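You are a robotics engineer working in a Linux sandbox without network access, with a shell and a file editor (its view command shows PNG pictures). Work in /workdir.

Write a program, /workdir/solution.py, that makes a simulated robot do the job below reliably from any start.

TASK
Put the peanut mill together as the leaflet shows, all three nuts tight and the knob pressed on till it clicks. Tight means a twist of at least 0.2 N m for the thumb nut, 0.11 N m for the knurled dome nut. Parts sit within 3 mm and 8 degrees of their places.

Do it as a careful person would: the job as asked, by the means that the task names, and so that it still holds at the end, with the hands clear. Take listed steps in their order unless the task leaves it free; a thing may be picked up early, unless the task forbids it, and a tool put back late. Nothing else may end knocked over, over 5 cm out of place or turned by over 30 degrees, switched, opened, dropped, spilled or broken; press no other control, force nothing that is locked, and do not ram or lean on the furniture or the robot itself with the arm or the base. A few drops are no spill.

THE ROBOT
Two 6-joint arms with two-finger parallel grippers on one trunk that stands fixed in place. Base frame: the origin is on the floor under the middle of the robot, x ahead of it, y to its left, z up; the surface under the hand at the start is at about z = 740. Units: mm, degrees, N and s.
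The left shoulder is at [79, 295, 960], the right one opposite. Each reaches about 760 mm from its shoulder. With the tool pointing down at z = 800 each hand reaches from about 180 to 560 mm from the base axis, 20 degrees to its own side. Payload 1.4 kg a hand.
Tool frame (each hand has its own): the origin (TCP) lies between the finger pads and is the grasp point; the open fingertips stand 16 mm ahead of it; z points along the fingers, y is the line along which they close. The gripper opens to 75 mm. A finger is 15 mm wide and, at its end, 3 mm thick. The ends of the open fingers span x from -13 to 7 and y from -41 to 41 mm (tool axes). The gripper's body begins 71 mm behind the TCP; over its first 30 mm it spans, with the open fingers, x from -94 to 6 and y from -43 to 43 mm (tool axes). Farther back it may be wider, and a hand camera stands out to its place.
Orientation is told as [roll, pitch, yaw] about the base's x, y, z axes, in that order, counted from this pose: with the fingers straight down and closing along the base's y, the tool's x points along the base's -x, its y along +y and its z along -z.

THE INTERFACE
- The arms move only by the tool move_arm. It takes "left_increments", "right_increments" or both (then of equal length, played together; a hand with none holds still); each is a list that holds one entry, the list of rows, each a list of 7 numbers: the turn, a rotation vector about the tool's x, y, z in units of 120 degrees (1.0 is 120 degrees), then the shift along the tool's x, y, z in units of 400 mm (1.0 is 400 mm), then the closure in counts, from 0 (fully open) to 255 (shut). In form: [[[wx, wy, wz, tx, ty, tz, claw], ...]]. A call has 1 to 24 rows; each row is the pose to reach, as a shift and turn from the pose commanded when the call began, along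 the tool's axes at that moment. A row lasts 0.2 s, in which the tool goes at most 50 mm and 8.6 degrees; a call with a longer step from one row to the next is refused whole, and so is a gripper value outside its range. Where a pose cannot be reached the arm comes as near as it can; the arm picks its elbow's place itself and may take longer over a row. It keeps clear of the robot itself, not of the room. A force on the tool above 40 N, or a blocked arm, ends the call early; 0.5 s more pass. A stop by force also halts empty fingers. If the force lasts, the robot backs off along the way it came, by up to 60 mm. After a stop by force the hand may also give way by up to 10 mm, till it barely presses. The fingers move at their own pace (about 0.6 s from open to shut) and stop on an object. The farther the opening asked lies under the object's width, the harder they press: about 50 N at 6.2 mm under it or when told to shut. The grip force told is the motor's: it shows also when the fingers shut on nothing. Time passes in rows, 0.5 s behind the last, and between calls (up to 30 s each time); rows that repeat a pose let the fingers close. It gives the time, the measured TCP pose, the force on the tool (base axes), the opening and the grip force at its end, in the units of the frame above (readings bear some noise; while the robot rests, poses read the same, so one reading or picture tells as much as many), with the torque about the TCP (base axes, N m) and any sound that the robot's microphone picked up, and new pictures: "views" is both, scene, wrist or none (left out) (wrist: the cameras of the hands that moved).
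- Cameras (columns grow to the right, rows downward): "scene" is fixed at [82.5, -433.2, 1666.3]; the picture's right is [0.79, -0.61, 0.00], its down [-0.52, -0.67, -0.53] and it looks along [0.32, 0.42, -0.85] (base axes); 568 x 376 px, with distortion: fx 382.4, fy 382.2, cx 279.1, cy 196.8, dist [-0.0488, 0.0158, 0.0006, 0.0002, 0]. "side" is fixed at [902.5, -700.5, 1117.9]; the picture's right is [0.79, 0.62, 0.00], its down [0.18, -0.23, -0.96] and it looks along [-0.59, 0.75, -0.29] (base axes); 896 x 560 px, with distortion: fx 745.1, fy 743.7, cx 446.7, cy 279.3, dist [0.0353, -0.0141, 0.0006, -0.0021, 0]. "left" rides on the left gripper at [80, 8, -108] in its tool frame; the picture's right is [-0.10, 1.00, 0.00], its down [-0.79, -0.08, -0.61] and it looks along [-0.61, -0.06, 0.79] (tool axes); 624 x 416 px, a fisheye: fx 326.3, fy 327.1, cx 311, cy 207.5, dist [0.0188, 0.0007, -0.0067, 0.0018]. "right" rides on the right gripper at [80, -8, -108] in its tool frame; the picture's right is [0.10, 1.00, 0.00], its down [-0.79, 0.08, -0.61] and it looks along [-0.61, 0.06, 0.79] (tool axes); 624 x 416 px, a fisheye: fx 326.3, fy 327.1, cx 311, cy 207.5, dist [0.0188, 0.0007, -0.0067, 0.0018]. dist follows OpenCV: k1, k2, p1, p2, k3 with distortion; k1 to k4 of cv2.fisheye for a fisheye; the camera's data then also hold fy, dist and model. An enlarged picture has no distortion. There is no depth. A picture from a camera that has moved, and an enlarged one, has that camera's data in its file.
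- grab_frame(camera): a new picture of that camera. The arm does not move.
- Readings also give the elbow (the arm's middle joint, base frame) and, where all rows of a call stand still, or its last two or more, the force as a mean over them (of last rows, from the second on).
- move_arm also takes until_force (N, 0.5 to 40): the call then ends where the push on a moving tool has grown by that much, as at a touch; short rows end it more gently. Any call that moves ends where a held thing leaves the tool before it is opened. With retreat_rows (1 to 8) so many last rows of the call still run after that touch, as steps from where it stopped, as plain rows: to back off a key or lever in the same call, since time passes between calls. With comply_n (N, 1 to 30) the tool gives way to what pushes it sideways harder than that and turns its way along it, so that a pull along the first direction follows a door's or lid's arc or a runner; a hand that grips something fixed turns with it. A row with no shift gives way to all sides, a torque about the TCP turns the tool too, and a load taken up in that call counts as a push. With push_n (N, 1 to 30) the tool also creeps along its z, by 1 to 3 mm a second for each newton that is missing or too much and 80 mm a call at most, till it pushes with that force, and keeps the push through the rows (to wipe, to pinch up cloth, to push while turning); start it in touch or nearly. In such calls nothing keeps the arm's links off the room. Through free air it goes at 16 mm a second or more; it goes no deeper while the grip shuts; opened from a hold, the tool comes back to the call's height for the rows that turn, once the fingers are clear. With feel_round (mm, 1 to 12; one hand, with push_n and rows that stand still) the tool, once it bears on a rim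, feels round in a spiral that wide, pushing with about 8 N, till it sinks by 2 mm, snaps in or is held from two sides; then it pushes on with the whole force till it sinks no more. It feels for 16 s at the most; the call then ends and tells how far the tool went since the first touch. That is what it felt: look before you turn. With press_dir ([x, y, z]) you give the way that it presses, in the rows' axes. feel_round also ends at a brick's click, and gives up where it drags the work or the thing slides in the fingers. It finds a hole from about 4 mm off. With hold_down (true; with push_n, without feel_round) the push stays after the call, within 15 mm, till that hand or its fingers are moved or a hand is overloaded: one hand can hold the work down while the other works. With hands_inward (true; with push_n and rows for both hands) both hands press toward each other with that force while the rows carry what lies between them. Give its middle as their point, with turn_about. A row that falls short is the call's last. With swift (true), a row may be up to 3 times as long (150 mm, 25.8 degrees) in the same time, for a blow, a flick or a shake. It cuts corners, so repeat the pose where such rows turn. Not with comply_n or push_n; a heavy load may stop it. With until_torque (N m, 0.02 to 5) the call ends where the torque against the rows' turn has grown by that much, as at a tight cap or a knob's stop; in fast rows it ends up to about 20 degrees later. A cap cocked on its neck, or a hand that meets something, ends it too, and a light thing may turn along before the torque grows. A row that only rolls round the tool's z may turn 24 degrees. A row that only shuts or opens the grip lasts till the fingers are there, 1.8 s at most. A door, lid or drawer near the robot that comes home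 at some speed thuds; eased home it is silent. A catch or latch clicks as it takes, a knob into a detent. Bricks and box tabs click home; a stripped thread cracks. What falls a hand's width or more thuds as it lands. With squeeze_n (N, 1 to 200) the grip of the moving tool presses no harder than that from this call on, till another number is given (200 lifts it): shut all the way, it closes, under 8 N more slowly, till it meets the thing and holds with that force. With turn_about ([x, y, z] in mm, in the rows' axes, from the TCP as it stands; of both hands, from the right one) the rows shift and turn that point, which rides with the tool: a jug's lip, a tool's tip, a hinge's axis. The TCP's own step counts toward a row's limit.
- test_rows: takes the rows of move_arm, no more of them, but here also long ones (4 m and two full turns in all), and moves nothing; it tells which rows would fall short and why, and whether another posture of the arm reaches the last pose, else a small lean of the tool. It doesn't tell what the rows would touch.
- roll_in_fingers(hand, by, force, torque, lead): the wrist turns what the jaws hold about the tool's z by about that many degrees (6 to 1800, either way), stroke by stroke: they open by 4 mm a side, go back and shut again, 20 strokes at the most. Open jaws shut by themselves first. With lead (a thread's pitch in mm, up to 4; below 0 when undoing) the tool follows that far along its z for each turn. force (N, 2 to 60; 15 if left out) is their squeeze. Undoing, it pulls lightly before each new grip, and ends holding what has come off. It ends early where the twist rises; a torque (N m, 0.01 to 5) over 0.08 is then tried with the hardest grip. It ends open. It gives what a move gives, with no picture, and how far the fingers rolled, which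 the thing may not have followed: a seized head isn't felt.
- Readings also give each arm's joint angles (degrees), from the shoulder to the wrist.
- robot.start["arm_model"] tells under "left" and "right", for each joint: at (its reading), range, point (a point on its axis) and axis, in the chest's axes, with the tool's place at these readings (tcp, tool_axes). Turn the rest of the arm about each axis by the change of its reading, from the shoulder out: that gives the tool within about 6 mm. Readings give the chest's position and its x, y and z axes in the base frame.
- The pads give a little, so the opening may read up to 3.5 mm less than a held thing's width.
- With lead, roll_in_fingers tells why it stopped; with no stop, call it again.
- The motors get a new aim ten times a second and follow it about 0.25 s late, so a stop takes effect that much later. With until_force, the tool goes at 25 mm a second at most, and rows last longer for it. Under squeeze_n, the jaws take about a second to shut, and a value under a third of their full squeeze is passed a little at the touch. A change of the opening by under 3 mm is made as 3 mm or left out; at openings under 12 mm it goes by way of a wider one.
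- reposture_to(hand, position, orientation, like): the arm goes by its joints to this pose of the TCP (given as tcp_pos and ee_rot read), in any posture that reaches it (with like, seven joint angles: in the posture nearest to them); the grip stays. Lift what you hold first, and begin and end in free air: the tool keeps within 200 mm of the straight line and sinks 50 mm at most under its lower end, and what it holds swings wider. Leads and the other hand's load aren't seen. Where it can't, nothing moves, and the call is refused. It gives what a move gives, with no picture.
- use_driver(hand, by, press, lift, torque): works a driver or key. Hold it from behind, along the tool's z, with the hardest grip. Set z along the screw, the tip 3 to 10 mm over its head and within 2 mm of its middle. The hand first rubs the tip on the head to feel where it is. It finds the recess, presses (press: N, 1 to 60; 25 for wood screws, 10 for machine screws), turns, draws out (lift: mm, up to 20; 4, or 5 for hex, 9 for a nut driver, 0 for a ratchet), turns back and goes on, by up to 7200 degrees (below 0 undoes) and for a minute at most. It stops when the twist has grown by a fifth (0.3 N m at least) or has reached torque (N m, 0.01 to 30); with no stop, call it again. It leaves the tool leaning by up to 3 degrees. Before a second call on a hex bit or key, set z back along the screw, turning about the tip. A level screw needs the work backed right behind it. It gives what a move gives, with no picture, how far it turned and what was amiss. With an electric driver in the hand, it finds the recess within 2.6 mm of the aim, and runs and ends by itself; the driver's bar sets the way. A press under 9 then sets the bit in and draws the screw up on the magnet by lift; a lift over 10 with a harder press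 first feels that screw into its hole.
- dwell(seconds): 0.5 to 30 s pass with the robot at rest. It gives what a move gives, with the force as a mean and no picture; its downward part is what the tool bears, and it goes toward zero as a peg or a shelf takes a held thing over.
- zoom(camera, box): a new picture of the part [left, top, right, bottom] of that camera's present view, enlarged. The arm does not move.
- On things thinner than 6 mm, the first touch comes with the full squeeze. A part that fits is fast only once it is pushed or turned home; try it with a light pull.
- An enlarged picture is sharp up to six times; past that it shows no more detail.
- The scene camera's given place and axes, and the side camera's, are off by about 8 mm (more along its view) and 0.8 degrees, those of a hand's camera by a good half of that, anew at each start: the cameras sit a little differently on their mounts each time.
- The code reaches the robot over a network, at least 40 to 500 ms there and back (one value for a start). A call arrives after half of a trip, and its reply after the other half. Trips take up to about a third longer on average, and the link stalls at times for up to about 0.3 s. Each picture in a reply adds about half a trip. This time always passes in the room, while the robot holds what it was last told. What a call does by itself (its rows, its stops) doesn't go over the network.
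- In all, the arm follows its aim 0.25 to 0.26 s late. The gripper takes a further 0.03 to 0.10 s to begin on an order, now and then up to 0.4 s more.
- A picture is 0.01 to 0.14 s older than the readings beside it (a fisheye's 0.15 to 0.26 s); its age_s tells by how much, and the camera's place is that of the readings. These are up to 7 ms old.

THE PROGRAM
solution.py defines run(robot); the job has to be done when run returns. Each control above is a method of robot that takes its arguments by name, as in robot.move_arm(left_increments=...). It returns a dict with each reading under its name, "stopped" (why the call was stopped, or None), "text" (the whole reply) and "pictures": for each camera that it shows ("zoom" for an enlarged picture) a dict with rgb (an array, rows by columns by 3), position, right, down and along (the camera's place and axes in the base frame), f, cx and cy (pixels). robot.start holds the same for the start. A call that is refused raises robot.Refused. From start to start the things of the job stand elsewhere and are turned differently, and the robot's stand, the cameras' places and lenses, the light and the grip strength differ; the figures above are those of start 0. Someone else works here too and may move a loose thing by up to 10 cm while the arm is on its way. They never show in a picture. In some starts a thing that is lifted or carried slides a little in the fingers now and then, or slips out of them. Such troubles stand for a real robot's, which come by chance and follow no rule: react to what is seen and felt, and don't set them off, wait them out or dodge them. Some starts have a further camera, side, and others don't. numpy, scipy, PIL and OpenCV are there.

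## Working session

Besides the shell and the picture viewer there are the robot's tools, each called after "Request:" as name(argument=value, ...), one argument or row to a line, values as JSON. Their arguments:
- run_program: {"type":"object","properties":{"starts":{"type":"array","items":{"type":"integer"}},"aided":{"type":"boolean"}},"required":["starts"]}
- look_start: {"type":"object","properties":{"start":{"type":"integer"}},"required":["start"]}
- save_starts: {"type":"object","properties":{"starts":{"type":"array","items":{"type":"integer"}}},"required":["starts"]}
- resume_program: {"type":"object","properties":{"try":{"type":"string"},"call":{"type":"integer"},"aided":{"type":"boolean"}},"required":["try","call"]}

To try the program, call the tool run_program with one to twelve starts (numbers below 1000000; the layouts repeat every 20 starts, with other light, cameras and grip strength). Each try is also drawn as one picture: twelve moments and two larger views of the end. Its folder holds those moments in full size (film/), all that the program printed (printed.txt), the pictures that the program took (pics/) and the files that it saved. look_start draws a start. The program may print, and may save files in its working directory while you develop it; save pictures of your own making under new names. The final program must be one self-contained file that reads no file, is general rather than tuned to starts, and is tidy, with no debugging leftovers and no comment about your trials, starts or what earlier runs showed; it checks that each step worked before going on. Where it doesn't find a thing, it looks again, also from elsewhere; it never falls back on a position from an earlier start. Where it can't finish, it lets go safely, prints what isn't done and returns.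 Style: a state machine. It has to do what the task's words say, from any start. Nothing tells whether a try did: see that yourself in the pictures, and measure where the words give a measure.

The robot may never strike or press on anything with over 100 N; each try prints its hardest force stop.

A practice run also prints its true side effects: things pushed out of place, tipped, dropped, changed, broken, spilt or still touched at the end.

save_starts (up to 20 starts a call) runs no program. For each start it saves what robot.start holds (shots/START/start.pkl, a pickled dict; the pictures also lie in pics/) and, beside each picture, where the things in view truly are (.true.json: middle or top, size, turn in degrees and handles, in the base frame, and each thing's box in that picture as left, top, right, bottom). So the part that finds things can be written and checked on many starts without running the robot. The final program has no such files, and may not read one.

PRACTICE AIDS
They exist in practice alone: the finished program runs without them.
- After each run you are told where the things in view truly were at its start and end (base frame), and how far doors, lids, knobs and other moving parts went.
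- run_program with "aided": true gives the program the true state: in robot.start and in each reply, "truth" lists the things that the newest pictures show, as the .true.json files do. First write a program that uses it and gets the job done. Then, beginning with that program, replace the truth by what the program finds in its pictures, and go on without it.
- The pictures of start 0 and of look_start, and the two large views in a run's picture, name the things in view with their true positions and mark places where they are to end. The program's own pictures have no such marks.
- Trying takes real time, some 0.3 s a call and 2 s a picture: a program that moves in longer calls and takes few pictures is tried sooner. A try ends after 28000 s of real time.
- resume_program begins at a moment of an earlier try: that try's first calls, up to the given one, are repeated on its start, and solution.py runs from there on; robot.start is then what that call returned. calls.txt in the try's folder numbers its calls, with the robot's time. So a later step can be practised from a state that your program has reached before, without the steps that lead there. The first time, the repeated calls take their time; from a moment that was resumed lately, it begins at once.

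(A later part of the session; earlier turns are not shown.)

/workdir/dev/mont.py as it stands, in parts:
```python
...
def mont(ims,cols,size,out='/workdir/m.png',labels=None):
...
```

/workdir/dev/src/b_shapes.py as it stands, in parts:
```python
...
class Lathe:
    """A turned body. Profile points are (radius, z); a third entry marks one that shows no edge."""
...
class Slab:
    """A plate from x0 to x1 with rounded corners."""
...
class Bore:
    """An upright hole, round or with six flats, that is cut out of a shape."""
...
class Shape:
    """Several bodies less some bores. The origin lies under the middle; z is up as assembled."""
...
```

View /workdir/start0/pics/000_scene.png

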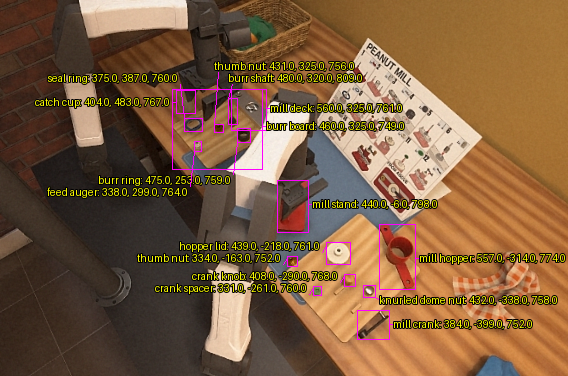

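```bash
cd /workdir && cat dev/mont.py && python3 - <<'E'
import sys; sys.path.insert(0,'dev')
from lib import *
ims=[cv2.imread(f'runs/006_start13/pics/{k:03d}_zoom.png')[...,::-1] for k in (4,6,7,8,9,10,11,12,13)]
print([i.shape for i in ims])
mont(ims,3,(600,600))
E
```

```text
import cv2,numpy as np
def mont(ims,cols,size,out='/workdir/m.png',labels=None):
    T=[]
    for i,im in enumerate(ims):
        s=min(size[0]/im.shape[1],size[1]/im.shape[0]); a=cv2.resize(im,None,fx=s,fy=s,interpolation=cv2.INTER_AREA if s<1 else cv2.INTER_CUBIC)
        c=np.zeros((size[1],size[0],3),np.uint8); a=a[:size[1],:size[0]]; c[:a.shape[0],:a.shape[1]]=a
        if labels: cv2.putText(c,str(labels[i]),(3,14),0,0.5,(255,255,0),1,cv2.LINE_AA)
        T.append(c)
    while len(T)%cols: T.append(np.zeros_like(T[0]))
    cv2.imwrite(out,np.vstack([np.hstack(T[i:i+cols]) for i in range(0,len(T),cols)])[:,:,::-1])
[(624, 624, 3), (624, 624, 3), (624, 624, 3), (624, 624, 3), (624, 624, 3), (624, 624, 3), (624, 624, 3), (624, 624, 3), (624, 624, 3)]
```

View /workdir/m.png

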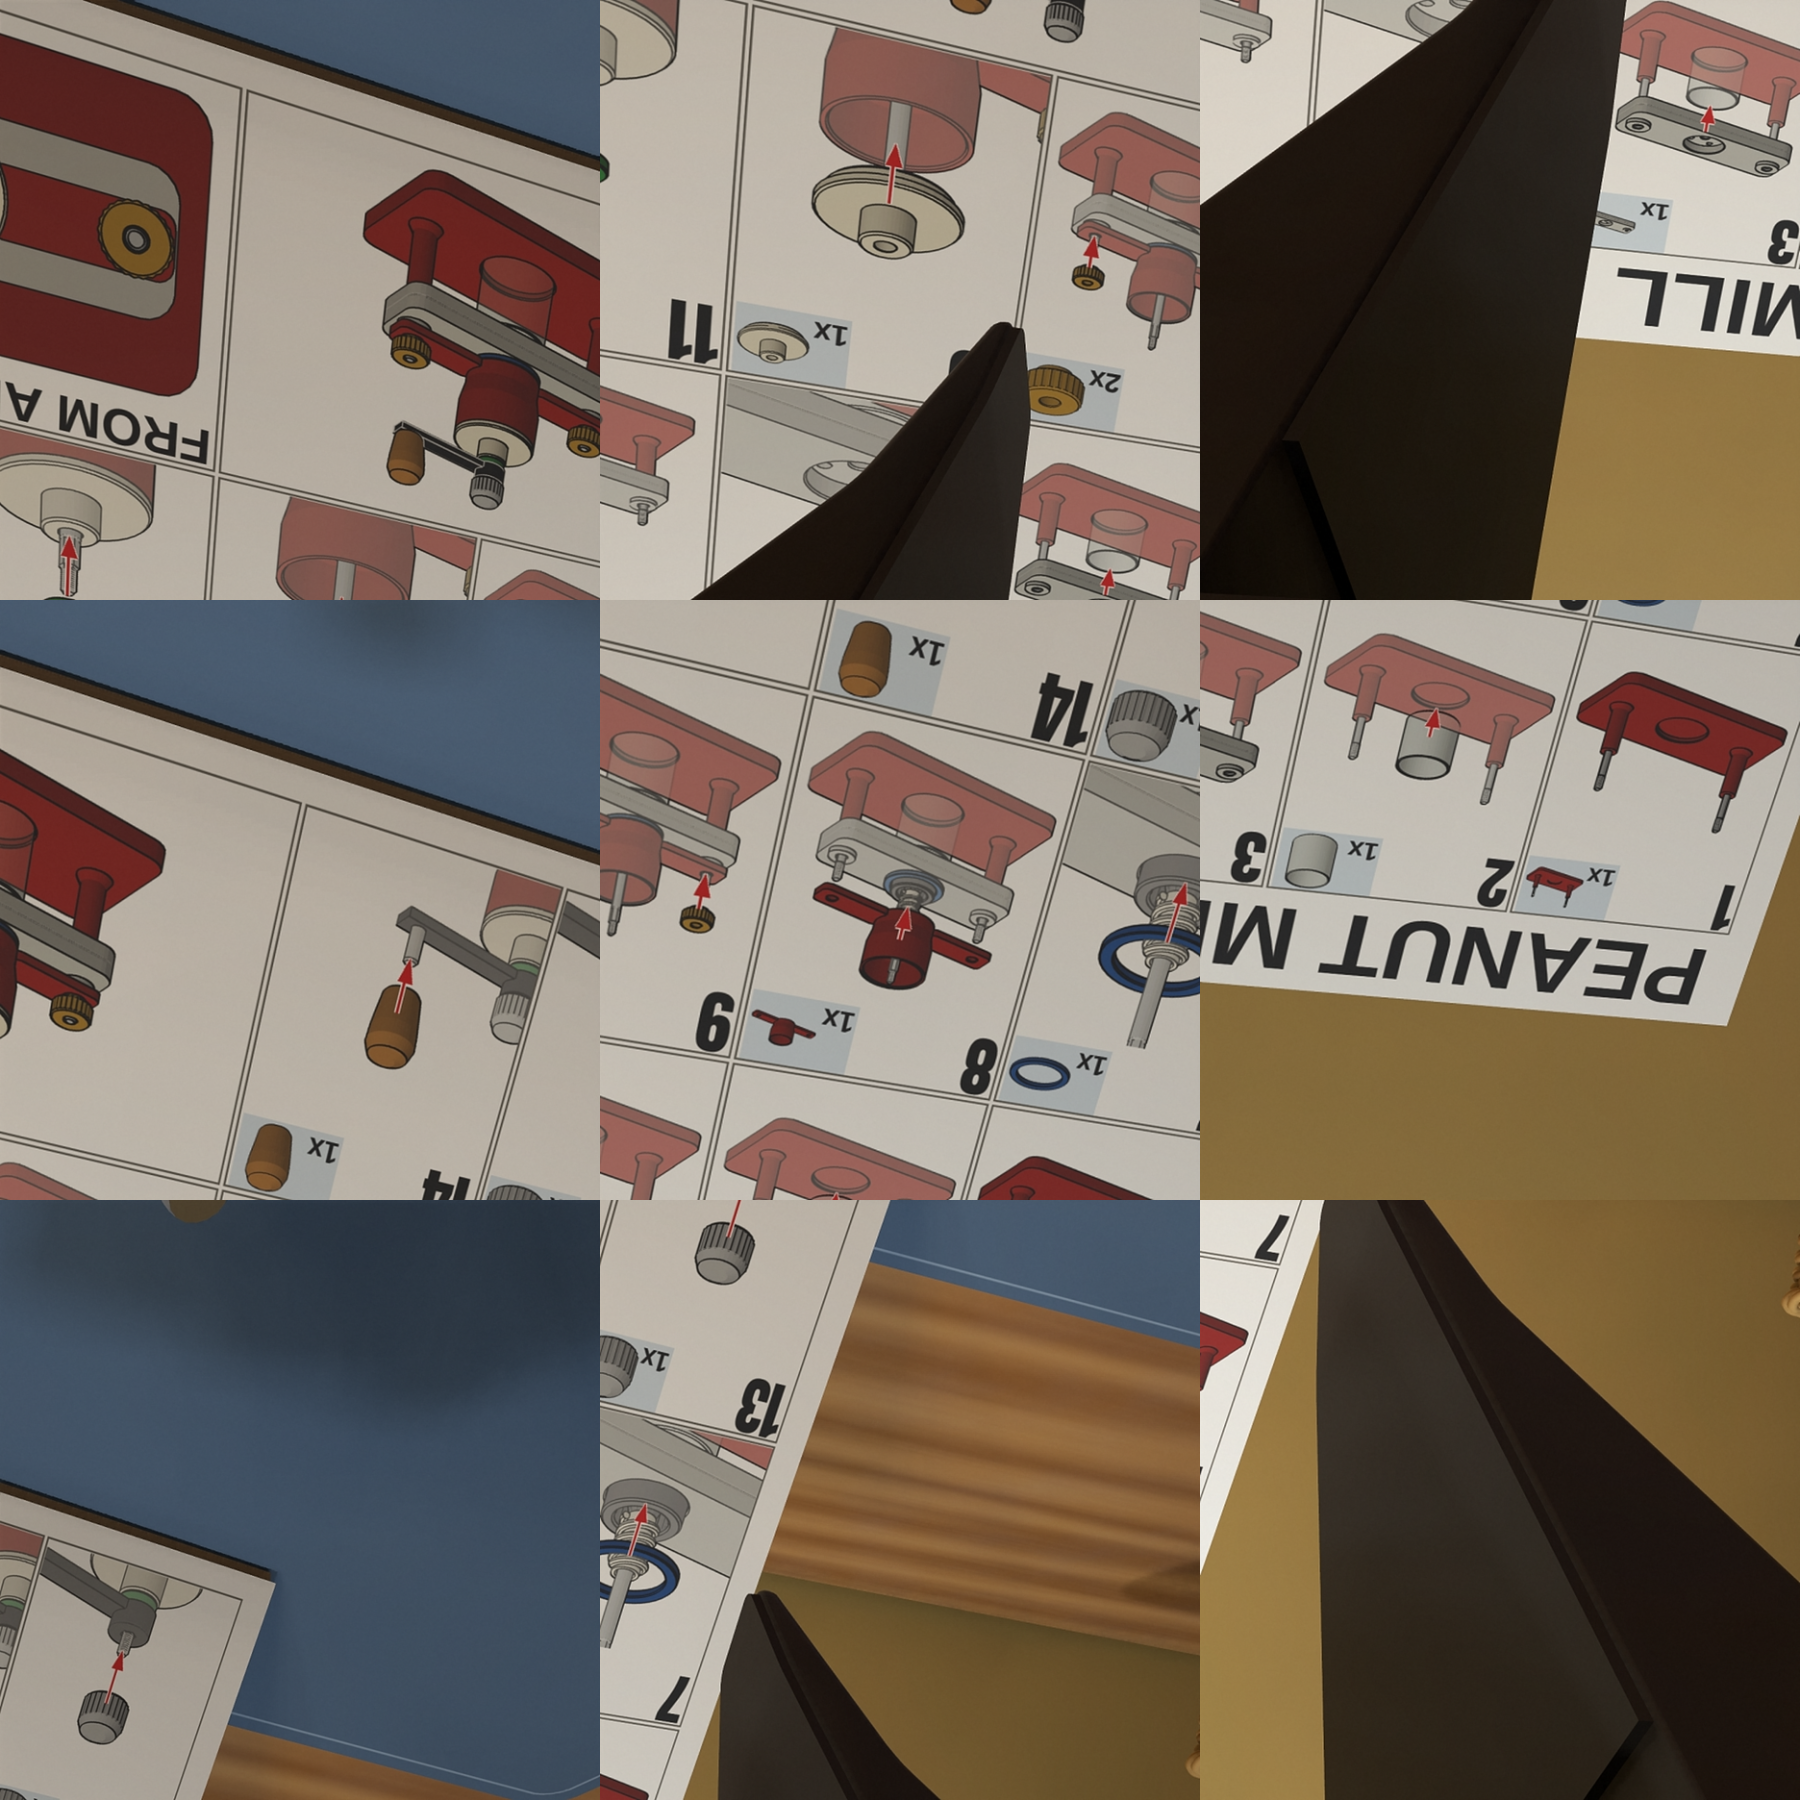

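```bash
cd /workdir/dev && time python3 t6.py 2 stand cup deck shaft seal hopper lid spacer; python3 - <<'E'
import json,glob
S={}
for f in glob.glob('/workdir/shots/1/pics/*.true.json'):
    for t in json.load(open(f))['things']: S[t['name']]=t
for t in S.values(): print({k:v for k,v in t.items() if k!='box'})
E
```

```text
stand 25 {'h': 12.36, 'c': 14.24, 'X': 75.13, 'r': 8.29, 's': 66.97, 'r2': 3.73, 't': 113.78, 'br': 26.53, 'bz': 8.65} 0.82
cup 8 {'r': 26.04, 'ri': 24.13, 'h': 53.12} 0.79
deck 6 {'c': 12.24, 'h': 21.33, 'X': 74.82, 'rb': 11.95, 'hb': 25.54, 'br': 20.89, 'bz': 11.32, 'hr': 4.57, 'L': 89.52, 'W': 55.58} 0.73
shaft 9 {'r': 12.18, 'z': 11.12, 'z1': 10.58, 'r1': 5.94, 'z2': 30.29, 'rs': 3.93, 'rt': 2.93} 0.78
seal 10 {'ri': 20.76, 'r': 27.17, 'h': 2.84} 0.85
hopper 6 {'r0': 27.07, 'r': 30.06, 'z': 26.8, 'ri': 27.67, 'W': 25.87, 'c': 6.37, 'h': 5.12, 'hr': 4.48, 'X': 75.33, 'H': 50.61, 'L': 89.33} 0.81
lid 5 {'r0': 25.56, 'z0': 6.8, 'r': 30.02, 'z1': 9.84, 'rb': 11.01, 'hr': 4.42} 0.81
spacer 10 {'r': 10.05, 'hr': 4.36, 'h': 4.08} 0.85
{'name': 'mill stand', 'centre': [482.0, 93.0, 798.0], 'size': [200.0, 110.0, 116.0], 'yaw': -134.0, 'tilt': 0, 'foot_top_z': [740.0, 856.0]}
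{'name': 'catch cup', 'centre': [508.0, 520.0, 767.0], 'size': [52.0, 52.0, 54.0], 'yaw': -15.0, 'tilt': 0, 'foot_top_z': [740.0, 794.0]}
{'name': 'mill deck', 'centre': [610.0, 375.0, 761.0], 'size': [180.0, 56.0, 24.0], 'yaw': -90.0, 'tilt': 0, 'foot_top_z': [749.0, 773.0]}
{'name': 'burr ring', 'centre': [478.0, 342.0, 759.0], 'size': [40.0, 40.0, 20.0], 'yaw': -108.0, 'tilt': 0, 'foot_top_z': [749.0, 769.0]}
{'name': 'burr shaft', 'centre': [530.0, 370.0, 809.0], 'size': [25.0, 25.0, 121.0], 'yaw': -90.0, 'tilt': 0, 'foot_top_z': [749.0, 870.0]}
{'name': 'feed auger', 'centre': [405.0, 315.0, 764.0], 'size': [21.0, 20.0, 30.0], 'yaw': 28.0, 'tilt': 0, 'foot_top_z': [749.0, 779.0]}
{'name': 'seal ring', 'centre': [425.0, 437.0, 760.0], 'size': [54.0, 54.0, 4.0], 'yaw': -90.0, 'tilt': 0, 'foot_top_z': [758.0, 762.0]}
{'name': 'mill hopper', 'centre': [607.0, -225.0, 774.0], 'size': [178.0, 61.0, 51.0], 'yaw': -90.0, 'tilt': 0, 'foot_top_z': [749.0, 800.0]}
{'name': 'hopper lid', 'centre': [488.0, -186.0, 761.0], 'size': [60.0, 60.0, 24.0], 'yaw': -132.0, 'tilt': 0, 'foot_top_z': [749.0, 773.0]}
{'name': 'crank spacer', 'centre': [405.0, -205.0, 760.0], 'size': [20.0, 20.0, 5.0], 'yaw': -90.0, 'tilt': 0, 'foot_top_z': [758.0, 763.0]}
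{'name': 'mill crank', 'centre': [418.0, -283.0, 760.0], 'size': [88.0, 23.0, 23.0], 'yaw': 41.0, 'tilt': 0, 'foot_top_z': [749.0, 772.0]}
{'name': 'thumb nut', 'centre': [376.0, -136.0, 756.0], 'size': [27.0, 27.0, 15.0], 'yaw': 78.0, 'tilt': 0, 'foot_top_z': [749.0, 764.0]}
{'name': 'knurled dome nut', 'centre': [607.0, -409.0, 749.0], 'size': [24.0, 24.0, 18.0], 'yaw': 89.0, 'tilt': 0, 'foot_top_z': [740.0, 758.0]}
{'name': 'crank knob', 'centre': [558.0, -368.0, 759.0], 'size': [27.0, 27.0, 37.0], 'yaw': -44.0, 'tilt': 0, 'foot_top_z': [740.0, 777.0]}
{'name': 'burr board', 'centre': [510.0, 375.0, 749.0], 'size': [220.0, 280.0, 19.0], 'yaw': -90.0, 'tilt': 0, 'foot_top_z': [740.0, 759.0]}
real	0m21.049s
user	0m22.600s
sys	0m1.044s
```

View /workdir/m.png

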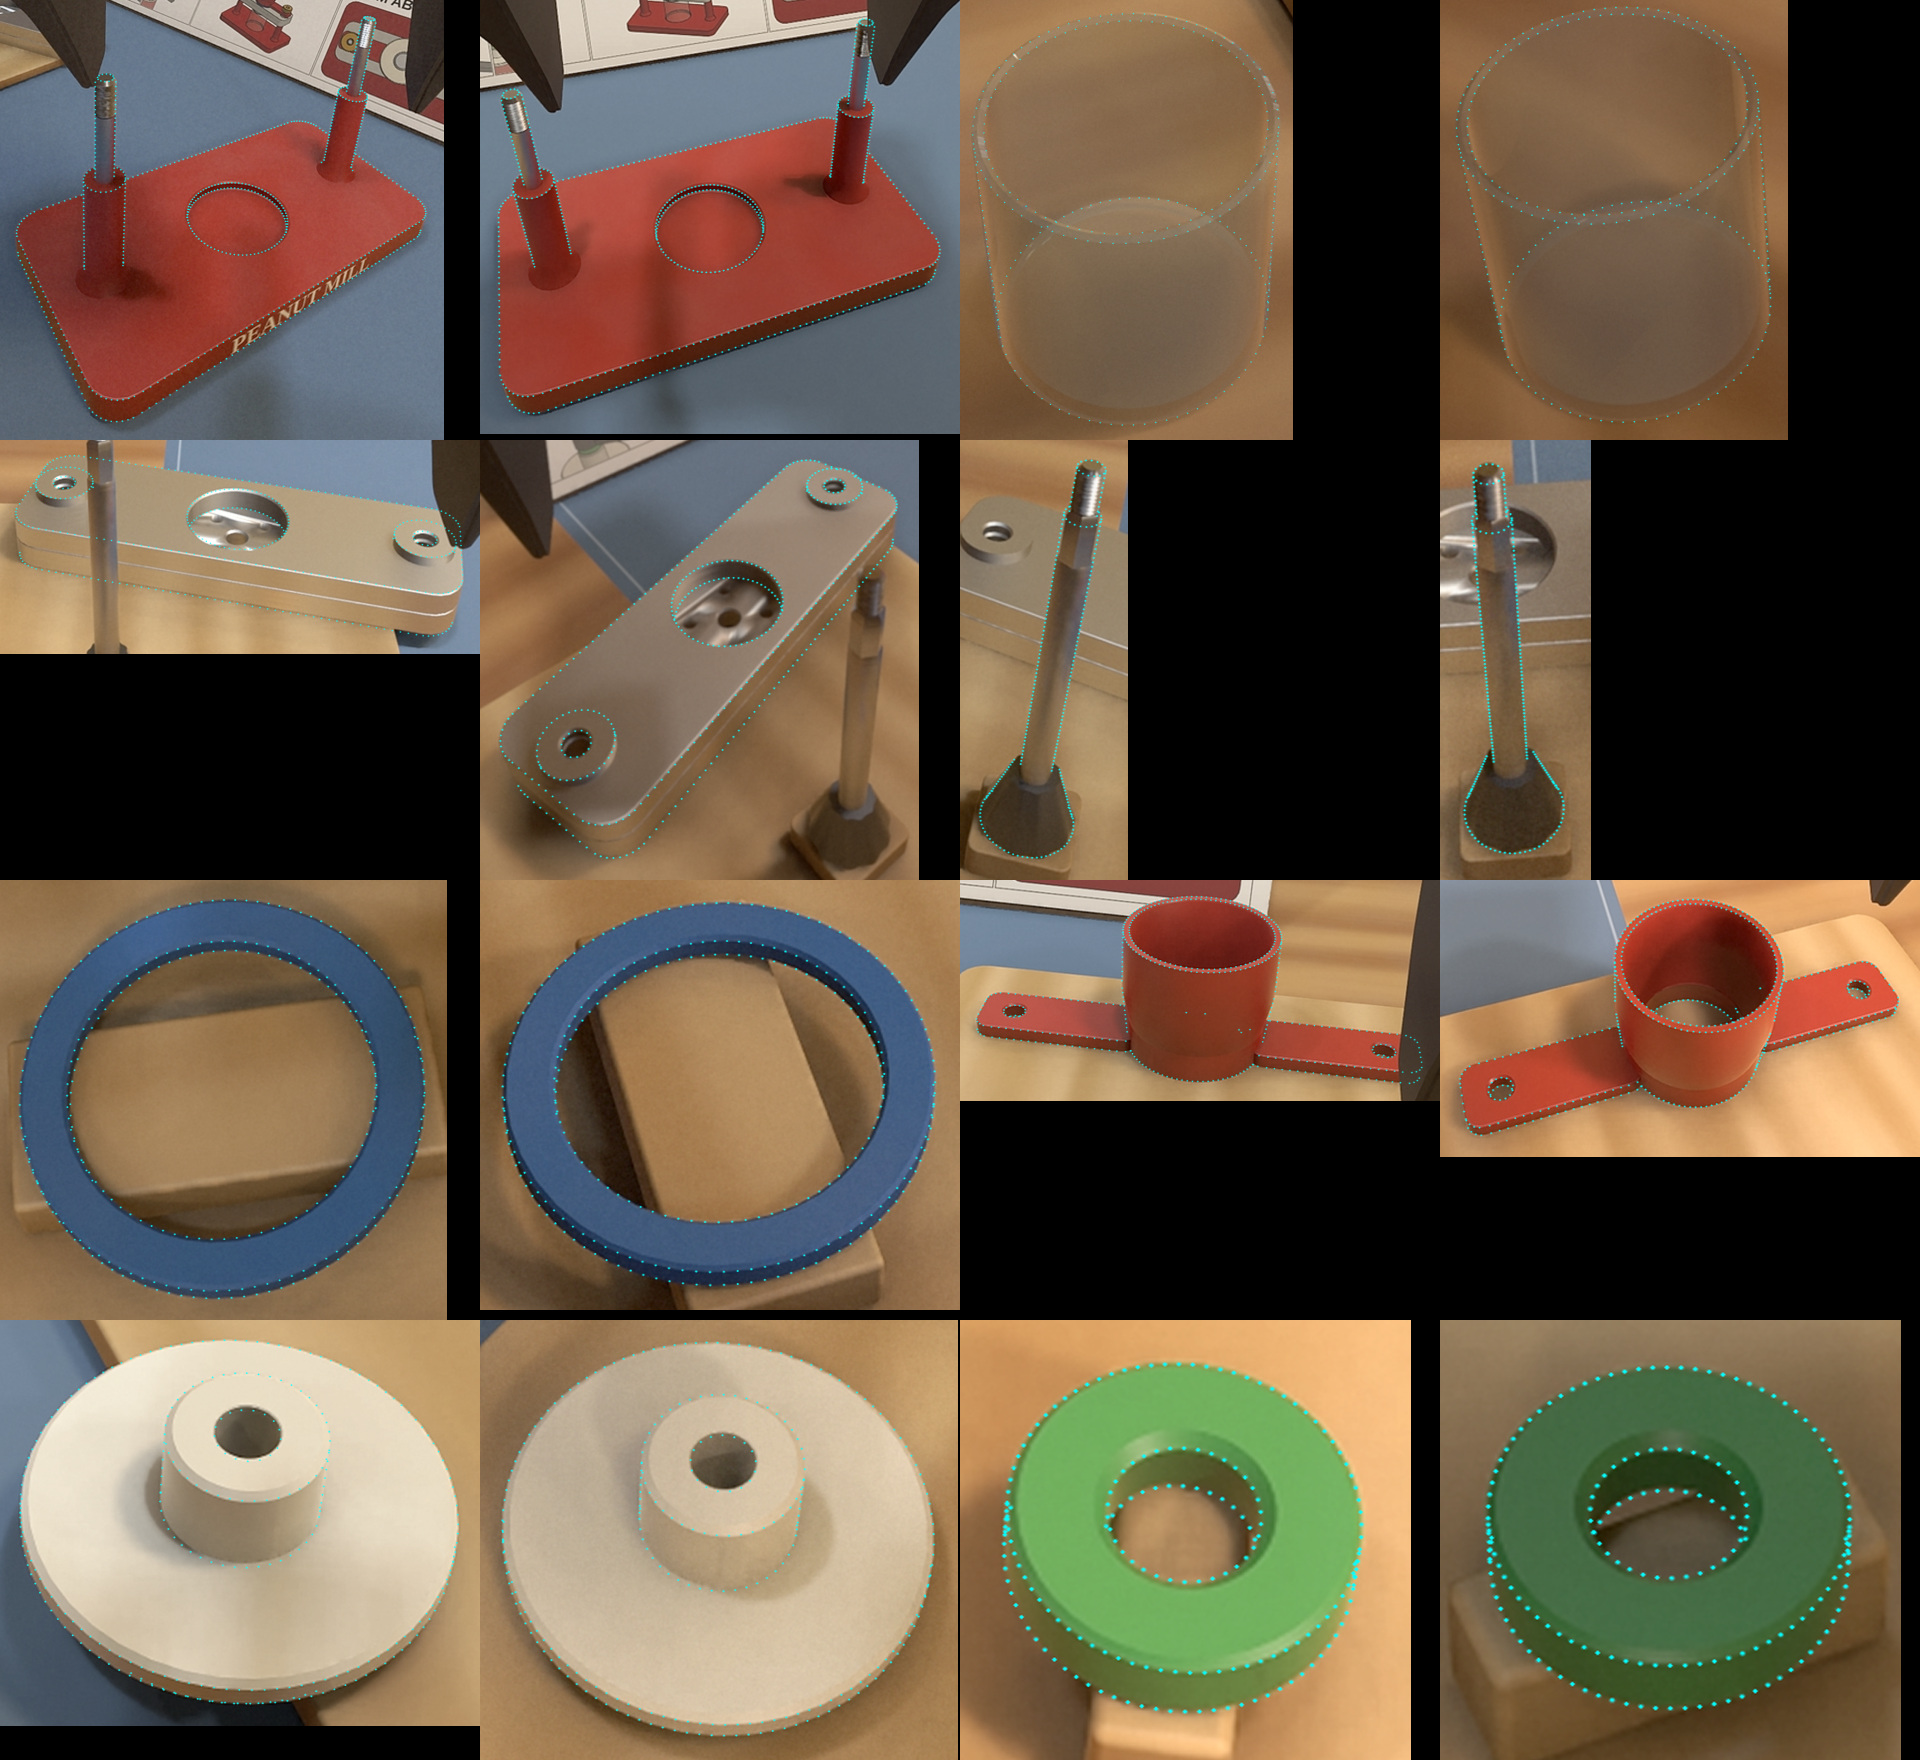

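```bash
cd /workdir/dev && cat t5.py && python3 - <<'E'
from lib import *
ims=[];lab=[]
want={'mill deck':3,'burr ring':2,'feed auger':2,'mill crank':2,'knurled dome nut':3,'thumb nut':2,'crank knob':1,'burr shaft':1}
got={}
for run in ['005_start13','008_start5','008_start19','008_start9']:
    L=pickle.load(open(f'/workdir/runs/{run}/log.pkl','rb')); s=set()
    for p in L:
        if p['kind']=='pic' and 'dist' not in p and p['tag'] in want and p['tag'] not in s and len(got.setdefault(p['tag'],[]))<want[p['tag']]:
            s.add(p['tag']); got[p['tag']].append((255*(p['rgb'][::-1,::-1]/255)**0.75).astype(np.uint8))
mont([i for k in want for i in got[k]],4,(440,440))
E
```

```text
from lib import *
sets=[]
for s in (5,8,9,12,16,19):
    L=pickle.load(open(f'/workdir/runs/008_start{s}/log.pkl','rb'))
    for h in ('left','right'):
        sets.append((h,[p for p in L if p['kind']=='pic' and p['cam']==h and p['tag']=='fingers']))
# per finger: outer pts (x,w,z)*3, inner pts*3
one=np.array([7,2.4,14, 7,6.8,-11.5, 7,21,-42, -6,-0.2,14, -14,-0.2,6, -44,2,-24],float)
x0=np.r_[one,0.]
def edges(x,g):
    E=[]; K=x[:18].reshape(6,3)
    for s in (-1,1):
        for a,b,n in (((6.6,0.4,15.7),(6.6,1.6,15.7),8),(K[0],K[1],20),(K[1],K[2],30),(K[3],K[4],8),(K[4],K[5],25)):
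            if a[0]<0 and g<20: continue
            a,b=(np.array([p[0],s*(g+p[1]),p[2]]) for p in (a,b)); E.append(line_edge(a,b,norm(b-a)/(n+.5)))
    return join_edges(E)
tool=Frame(np.eye(4)); cams=[]; V=[]
for h,P in sets:
    F=Frame(inv(kin.read_pose(P[0]['r'],h))@kin.cam_pose(P[0]),0.3*DEG,6); F.T0=F.T.copy(); cams.append(F)
    vs=[(View(p,F),p['r'][h+'_opening']/2) for p in P]; V.append(vs)
    v,g=vs[0]; Pp,tt=edges(x0,g); sc,d=max(((sc,d+F.T[:3,2]*k) for k in range(-24,25,2) for d,sc in [best_shift(v,Pp+F.T[:3,2]*k,tt,12,0.5)]),key=lambda a:a[0]); F.T=shifted(F.T,-d); F.pivot=F.T[:3,3].copy(); F.moved[3:]=-d
x=x0.copy()
for it,(reach,sg) in enumerate([(3,1.5),(2,.8),(1.5,.5),(1.5,.5),(1,.3),(1,.3),(1,.2),(1,.15),(1,.15),(1,.15)]):
    A=[]
    for vs in V:
        M=[Match(v,tool,*edges(x,g),reach,weight=3) for v,g in vs]; adjust(M,[sg]*3); A+=[(m,g) for m,(v,g) in zip(M,vs)]
    J=[];r=[]
    for m,g in A:
        W,N,miss,tr=m.residuals(sg); F=m.view.frame; k=cams.index(F); C=np.zeros((len(W),6*len(cams))); C[:,6*k:6*k+6]=-np.c_[np.cross(W-F.pivot,N),N]
        J.append(np.c_[np.array([((edges(x+e*0.01,g)[0]-W)*N).sum(1)/0.01 for e in np.eye(len(x))]).T,C]*tr[:,None]/0.3); r.append(miss*tr/0.3)
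    J=np.vstack(J); r=np.concatenate(r); pr=1/np.r_[[3.]*len(x),np.concatenate([F.sigma for F in cams])]**2
    x=x+np.linalg.solve(J.T@J+np.diag(pr),J.T@r-pr*np.r_[x-x0,np.concatenate([F.moved for F in cams])])[:len(x)]
print(x[:18].reshape(6,3).tolist())
for (h,P),F,vs in zip(sets,cams,V): print(h,(F.T[:3,3]-F.T0[:3,3])@F.T[:3,:3],rotvec(F.T[:3,:3]@F.T0[:3,:3].T)/DEG,[round(m.score(0.15),2) for m,g in A if m.view.frame is F],[g*2 for v,g in vs])
ims=[]
for v,g in V[0][::2]+V[3][1:2]:
    im=(255*(v.rgb/255)**0.5).astype(np.uint8)
    for u in v.project(edges(x,g)[0]): cv2.circle(im,(int(u[0]*16),int(u[1]*16)),14,(0,255,255),-1,cv2.LINE_AA,4)
    ims.append(im)
mont(ims[:3],3,(624,350))
```

View /workdir/m.png

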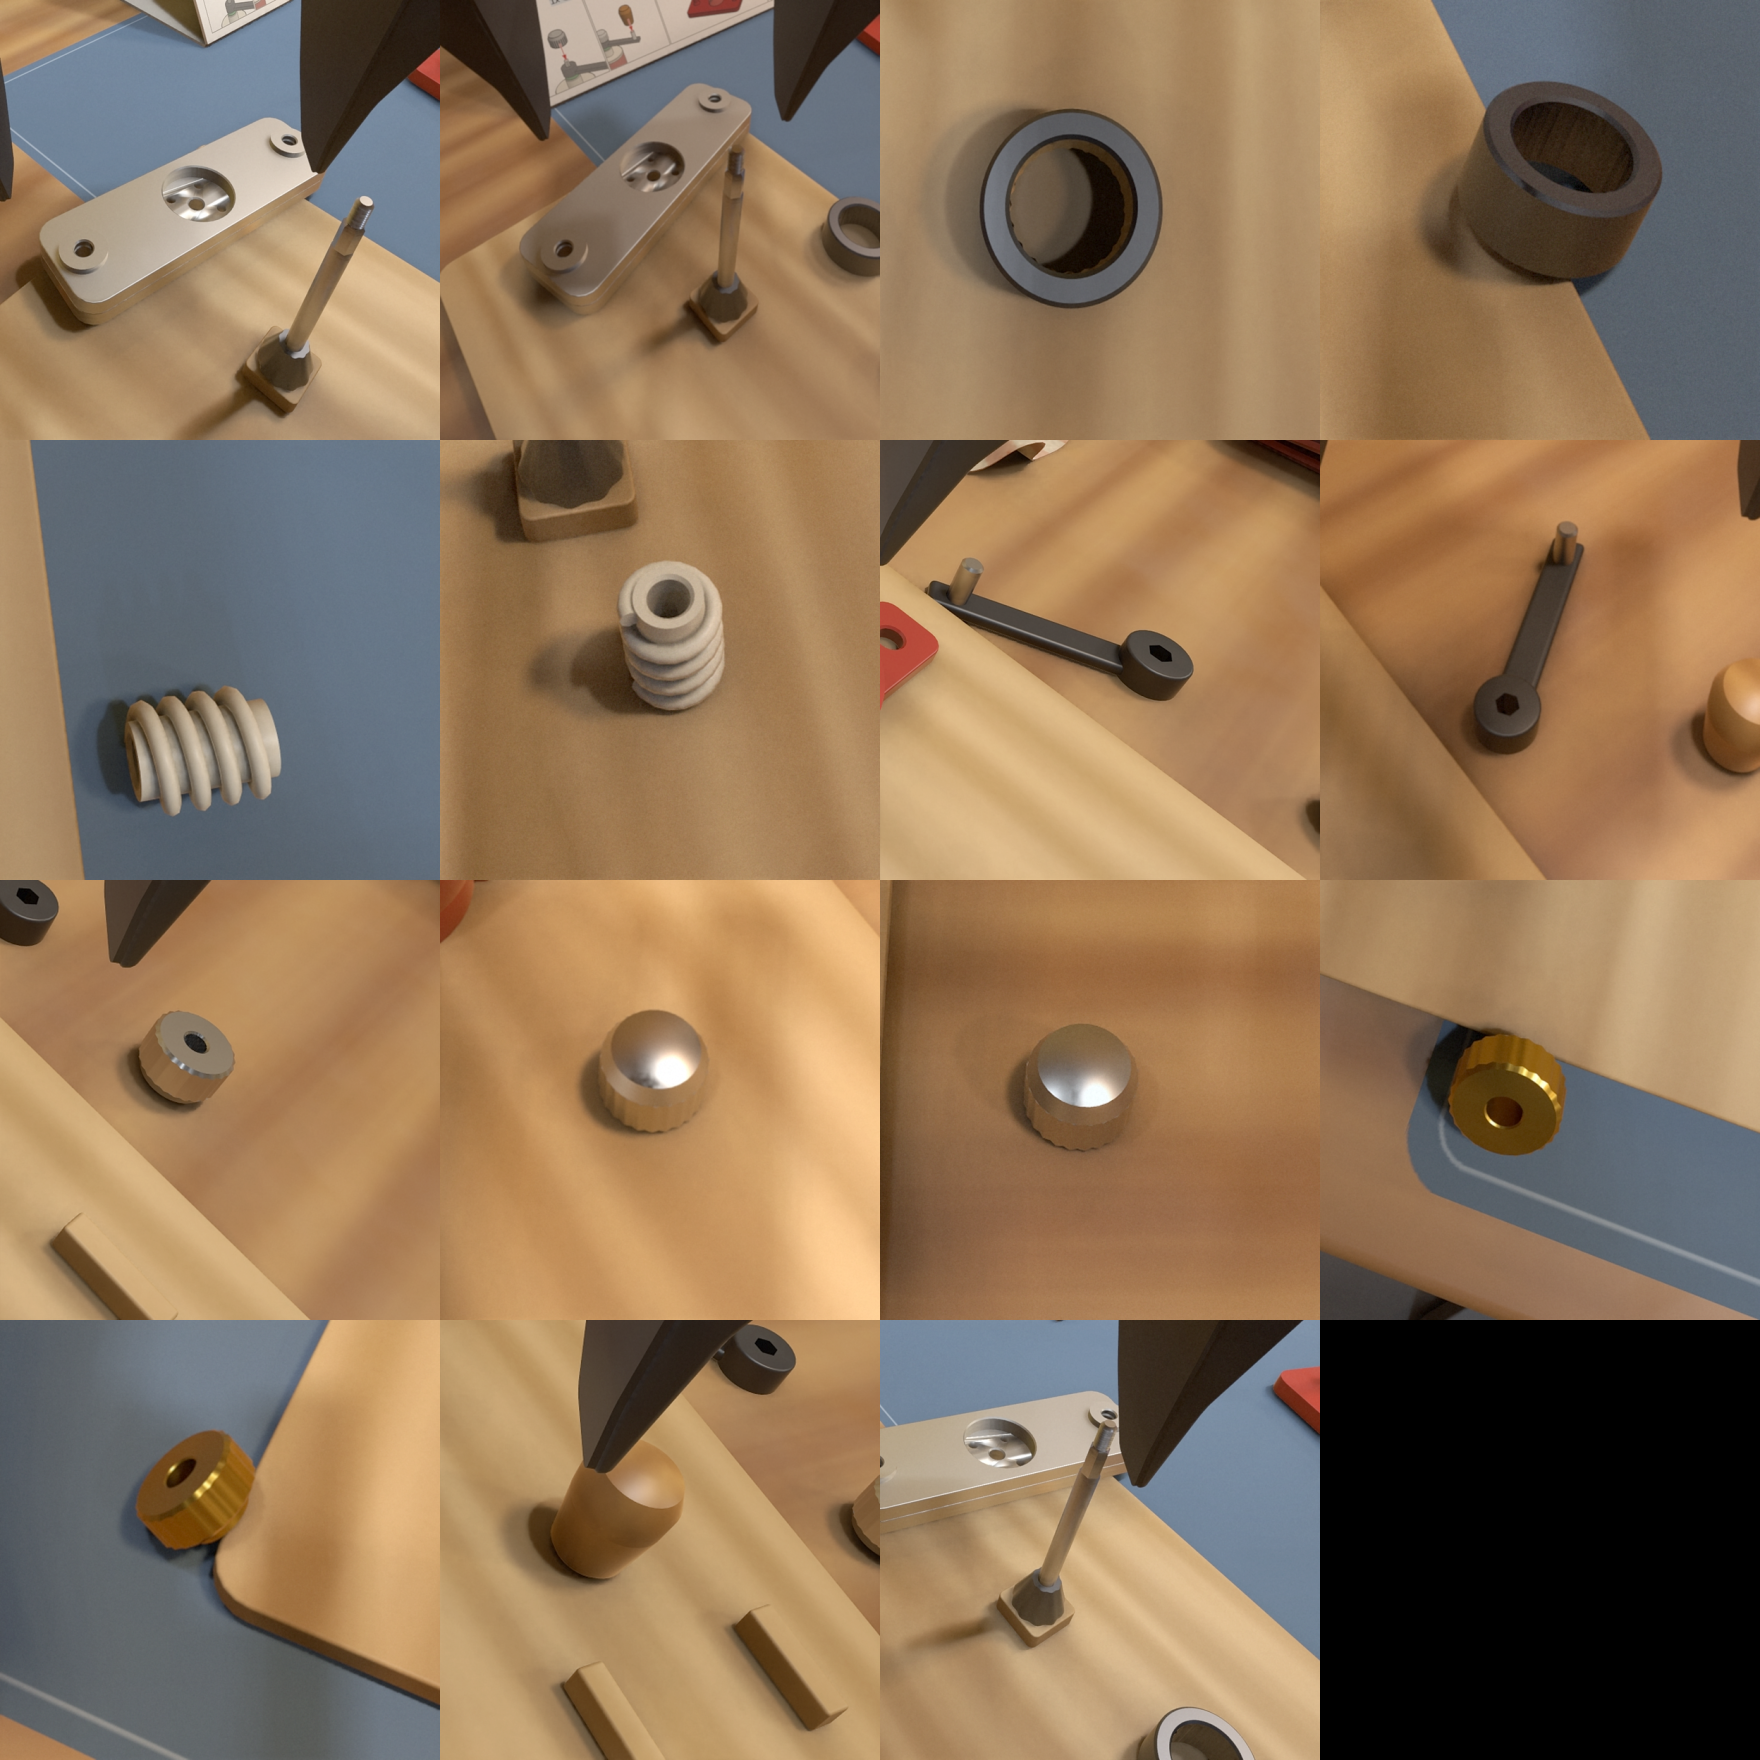

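```bash
cd /workdir/dev && python3 - <<'E'
import re
s=open('dims.py').read()
a=s.index("'deck':"); b=s.index("'ring':")
s=s[:a]+"""'deck':(dict(c=12.5,z0=4.5,zs=12,h=20,X=75,rb=11.5,hb=24,br=20.8,bz=12,hr=4.6,L=90,W=56),lambda p:Shape([Slab(-p['L'],p['L'],p['W'],p['c'],p['z0'],p['zs']),Slab(-p['L'],p['L'],p['W'],p['c'],p['zs'],p['h'])]+[Lathe([(0,0),(p['rb'],0),(p['rb'],p['hb']),(0,p['hb'])],x) for x in (-p['X'],p['X'])],[Bore(0,p['br'],p['bz'],p['h']),Bore(0,4.5,p['z0'],p['bz']),Bore(-p['X'],p['hr'],0,p['hb']),Bore(p['X'],p['hr'],0,p['hb'])],2.0)),
"""+s[b:]
open('dims.py','w').write(s)
E
python3 t6.py 3 deck
```

```text
deck 6 {'c': 12.06, 'z0': 1.31, 'zs': 11.76, 'h': 20.51, 'X': 75.0, 'rb': 11.87, 'hb': 24.77, 'br': 21.06, 'bz': 10.31, 'hr': 4.47, 'L': 89.73, 'W': 55.52} 0.74
```

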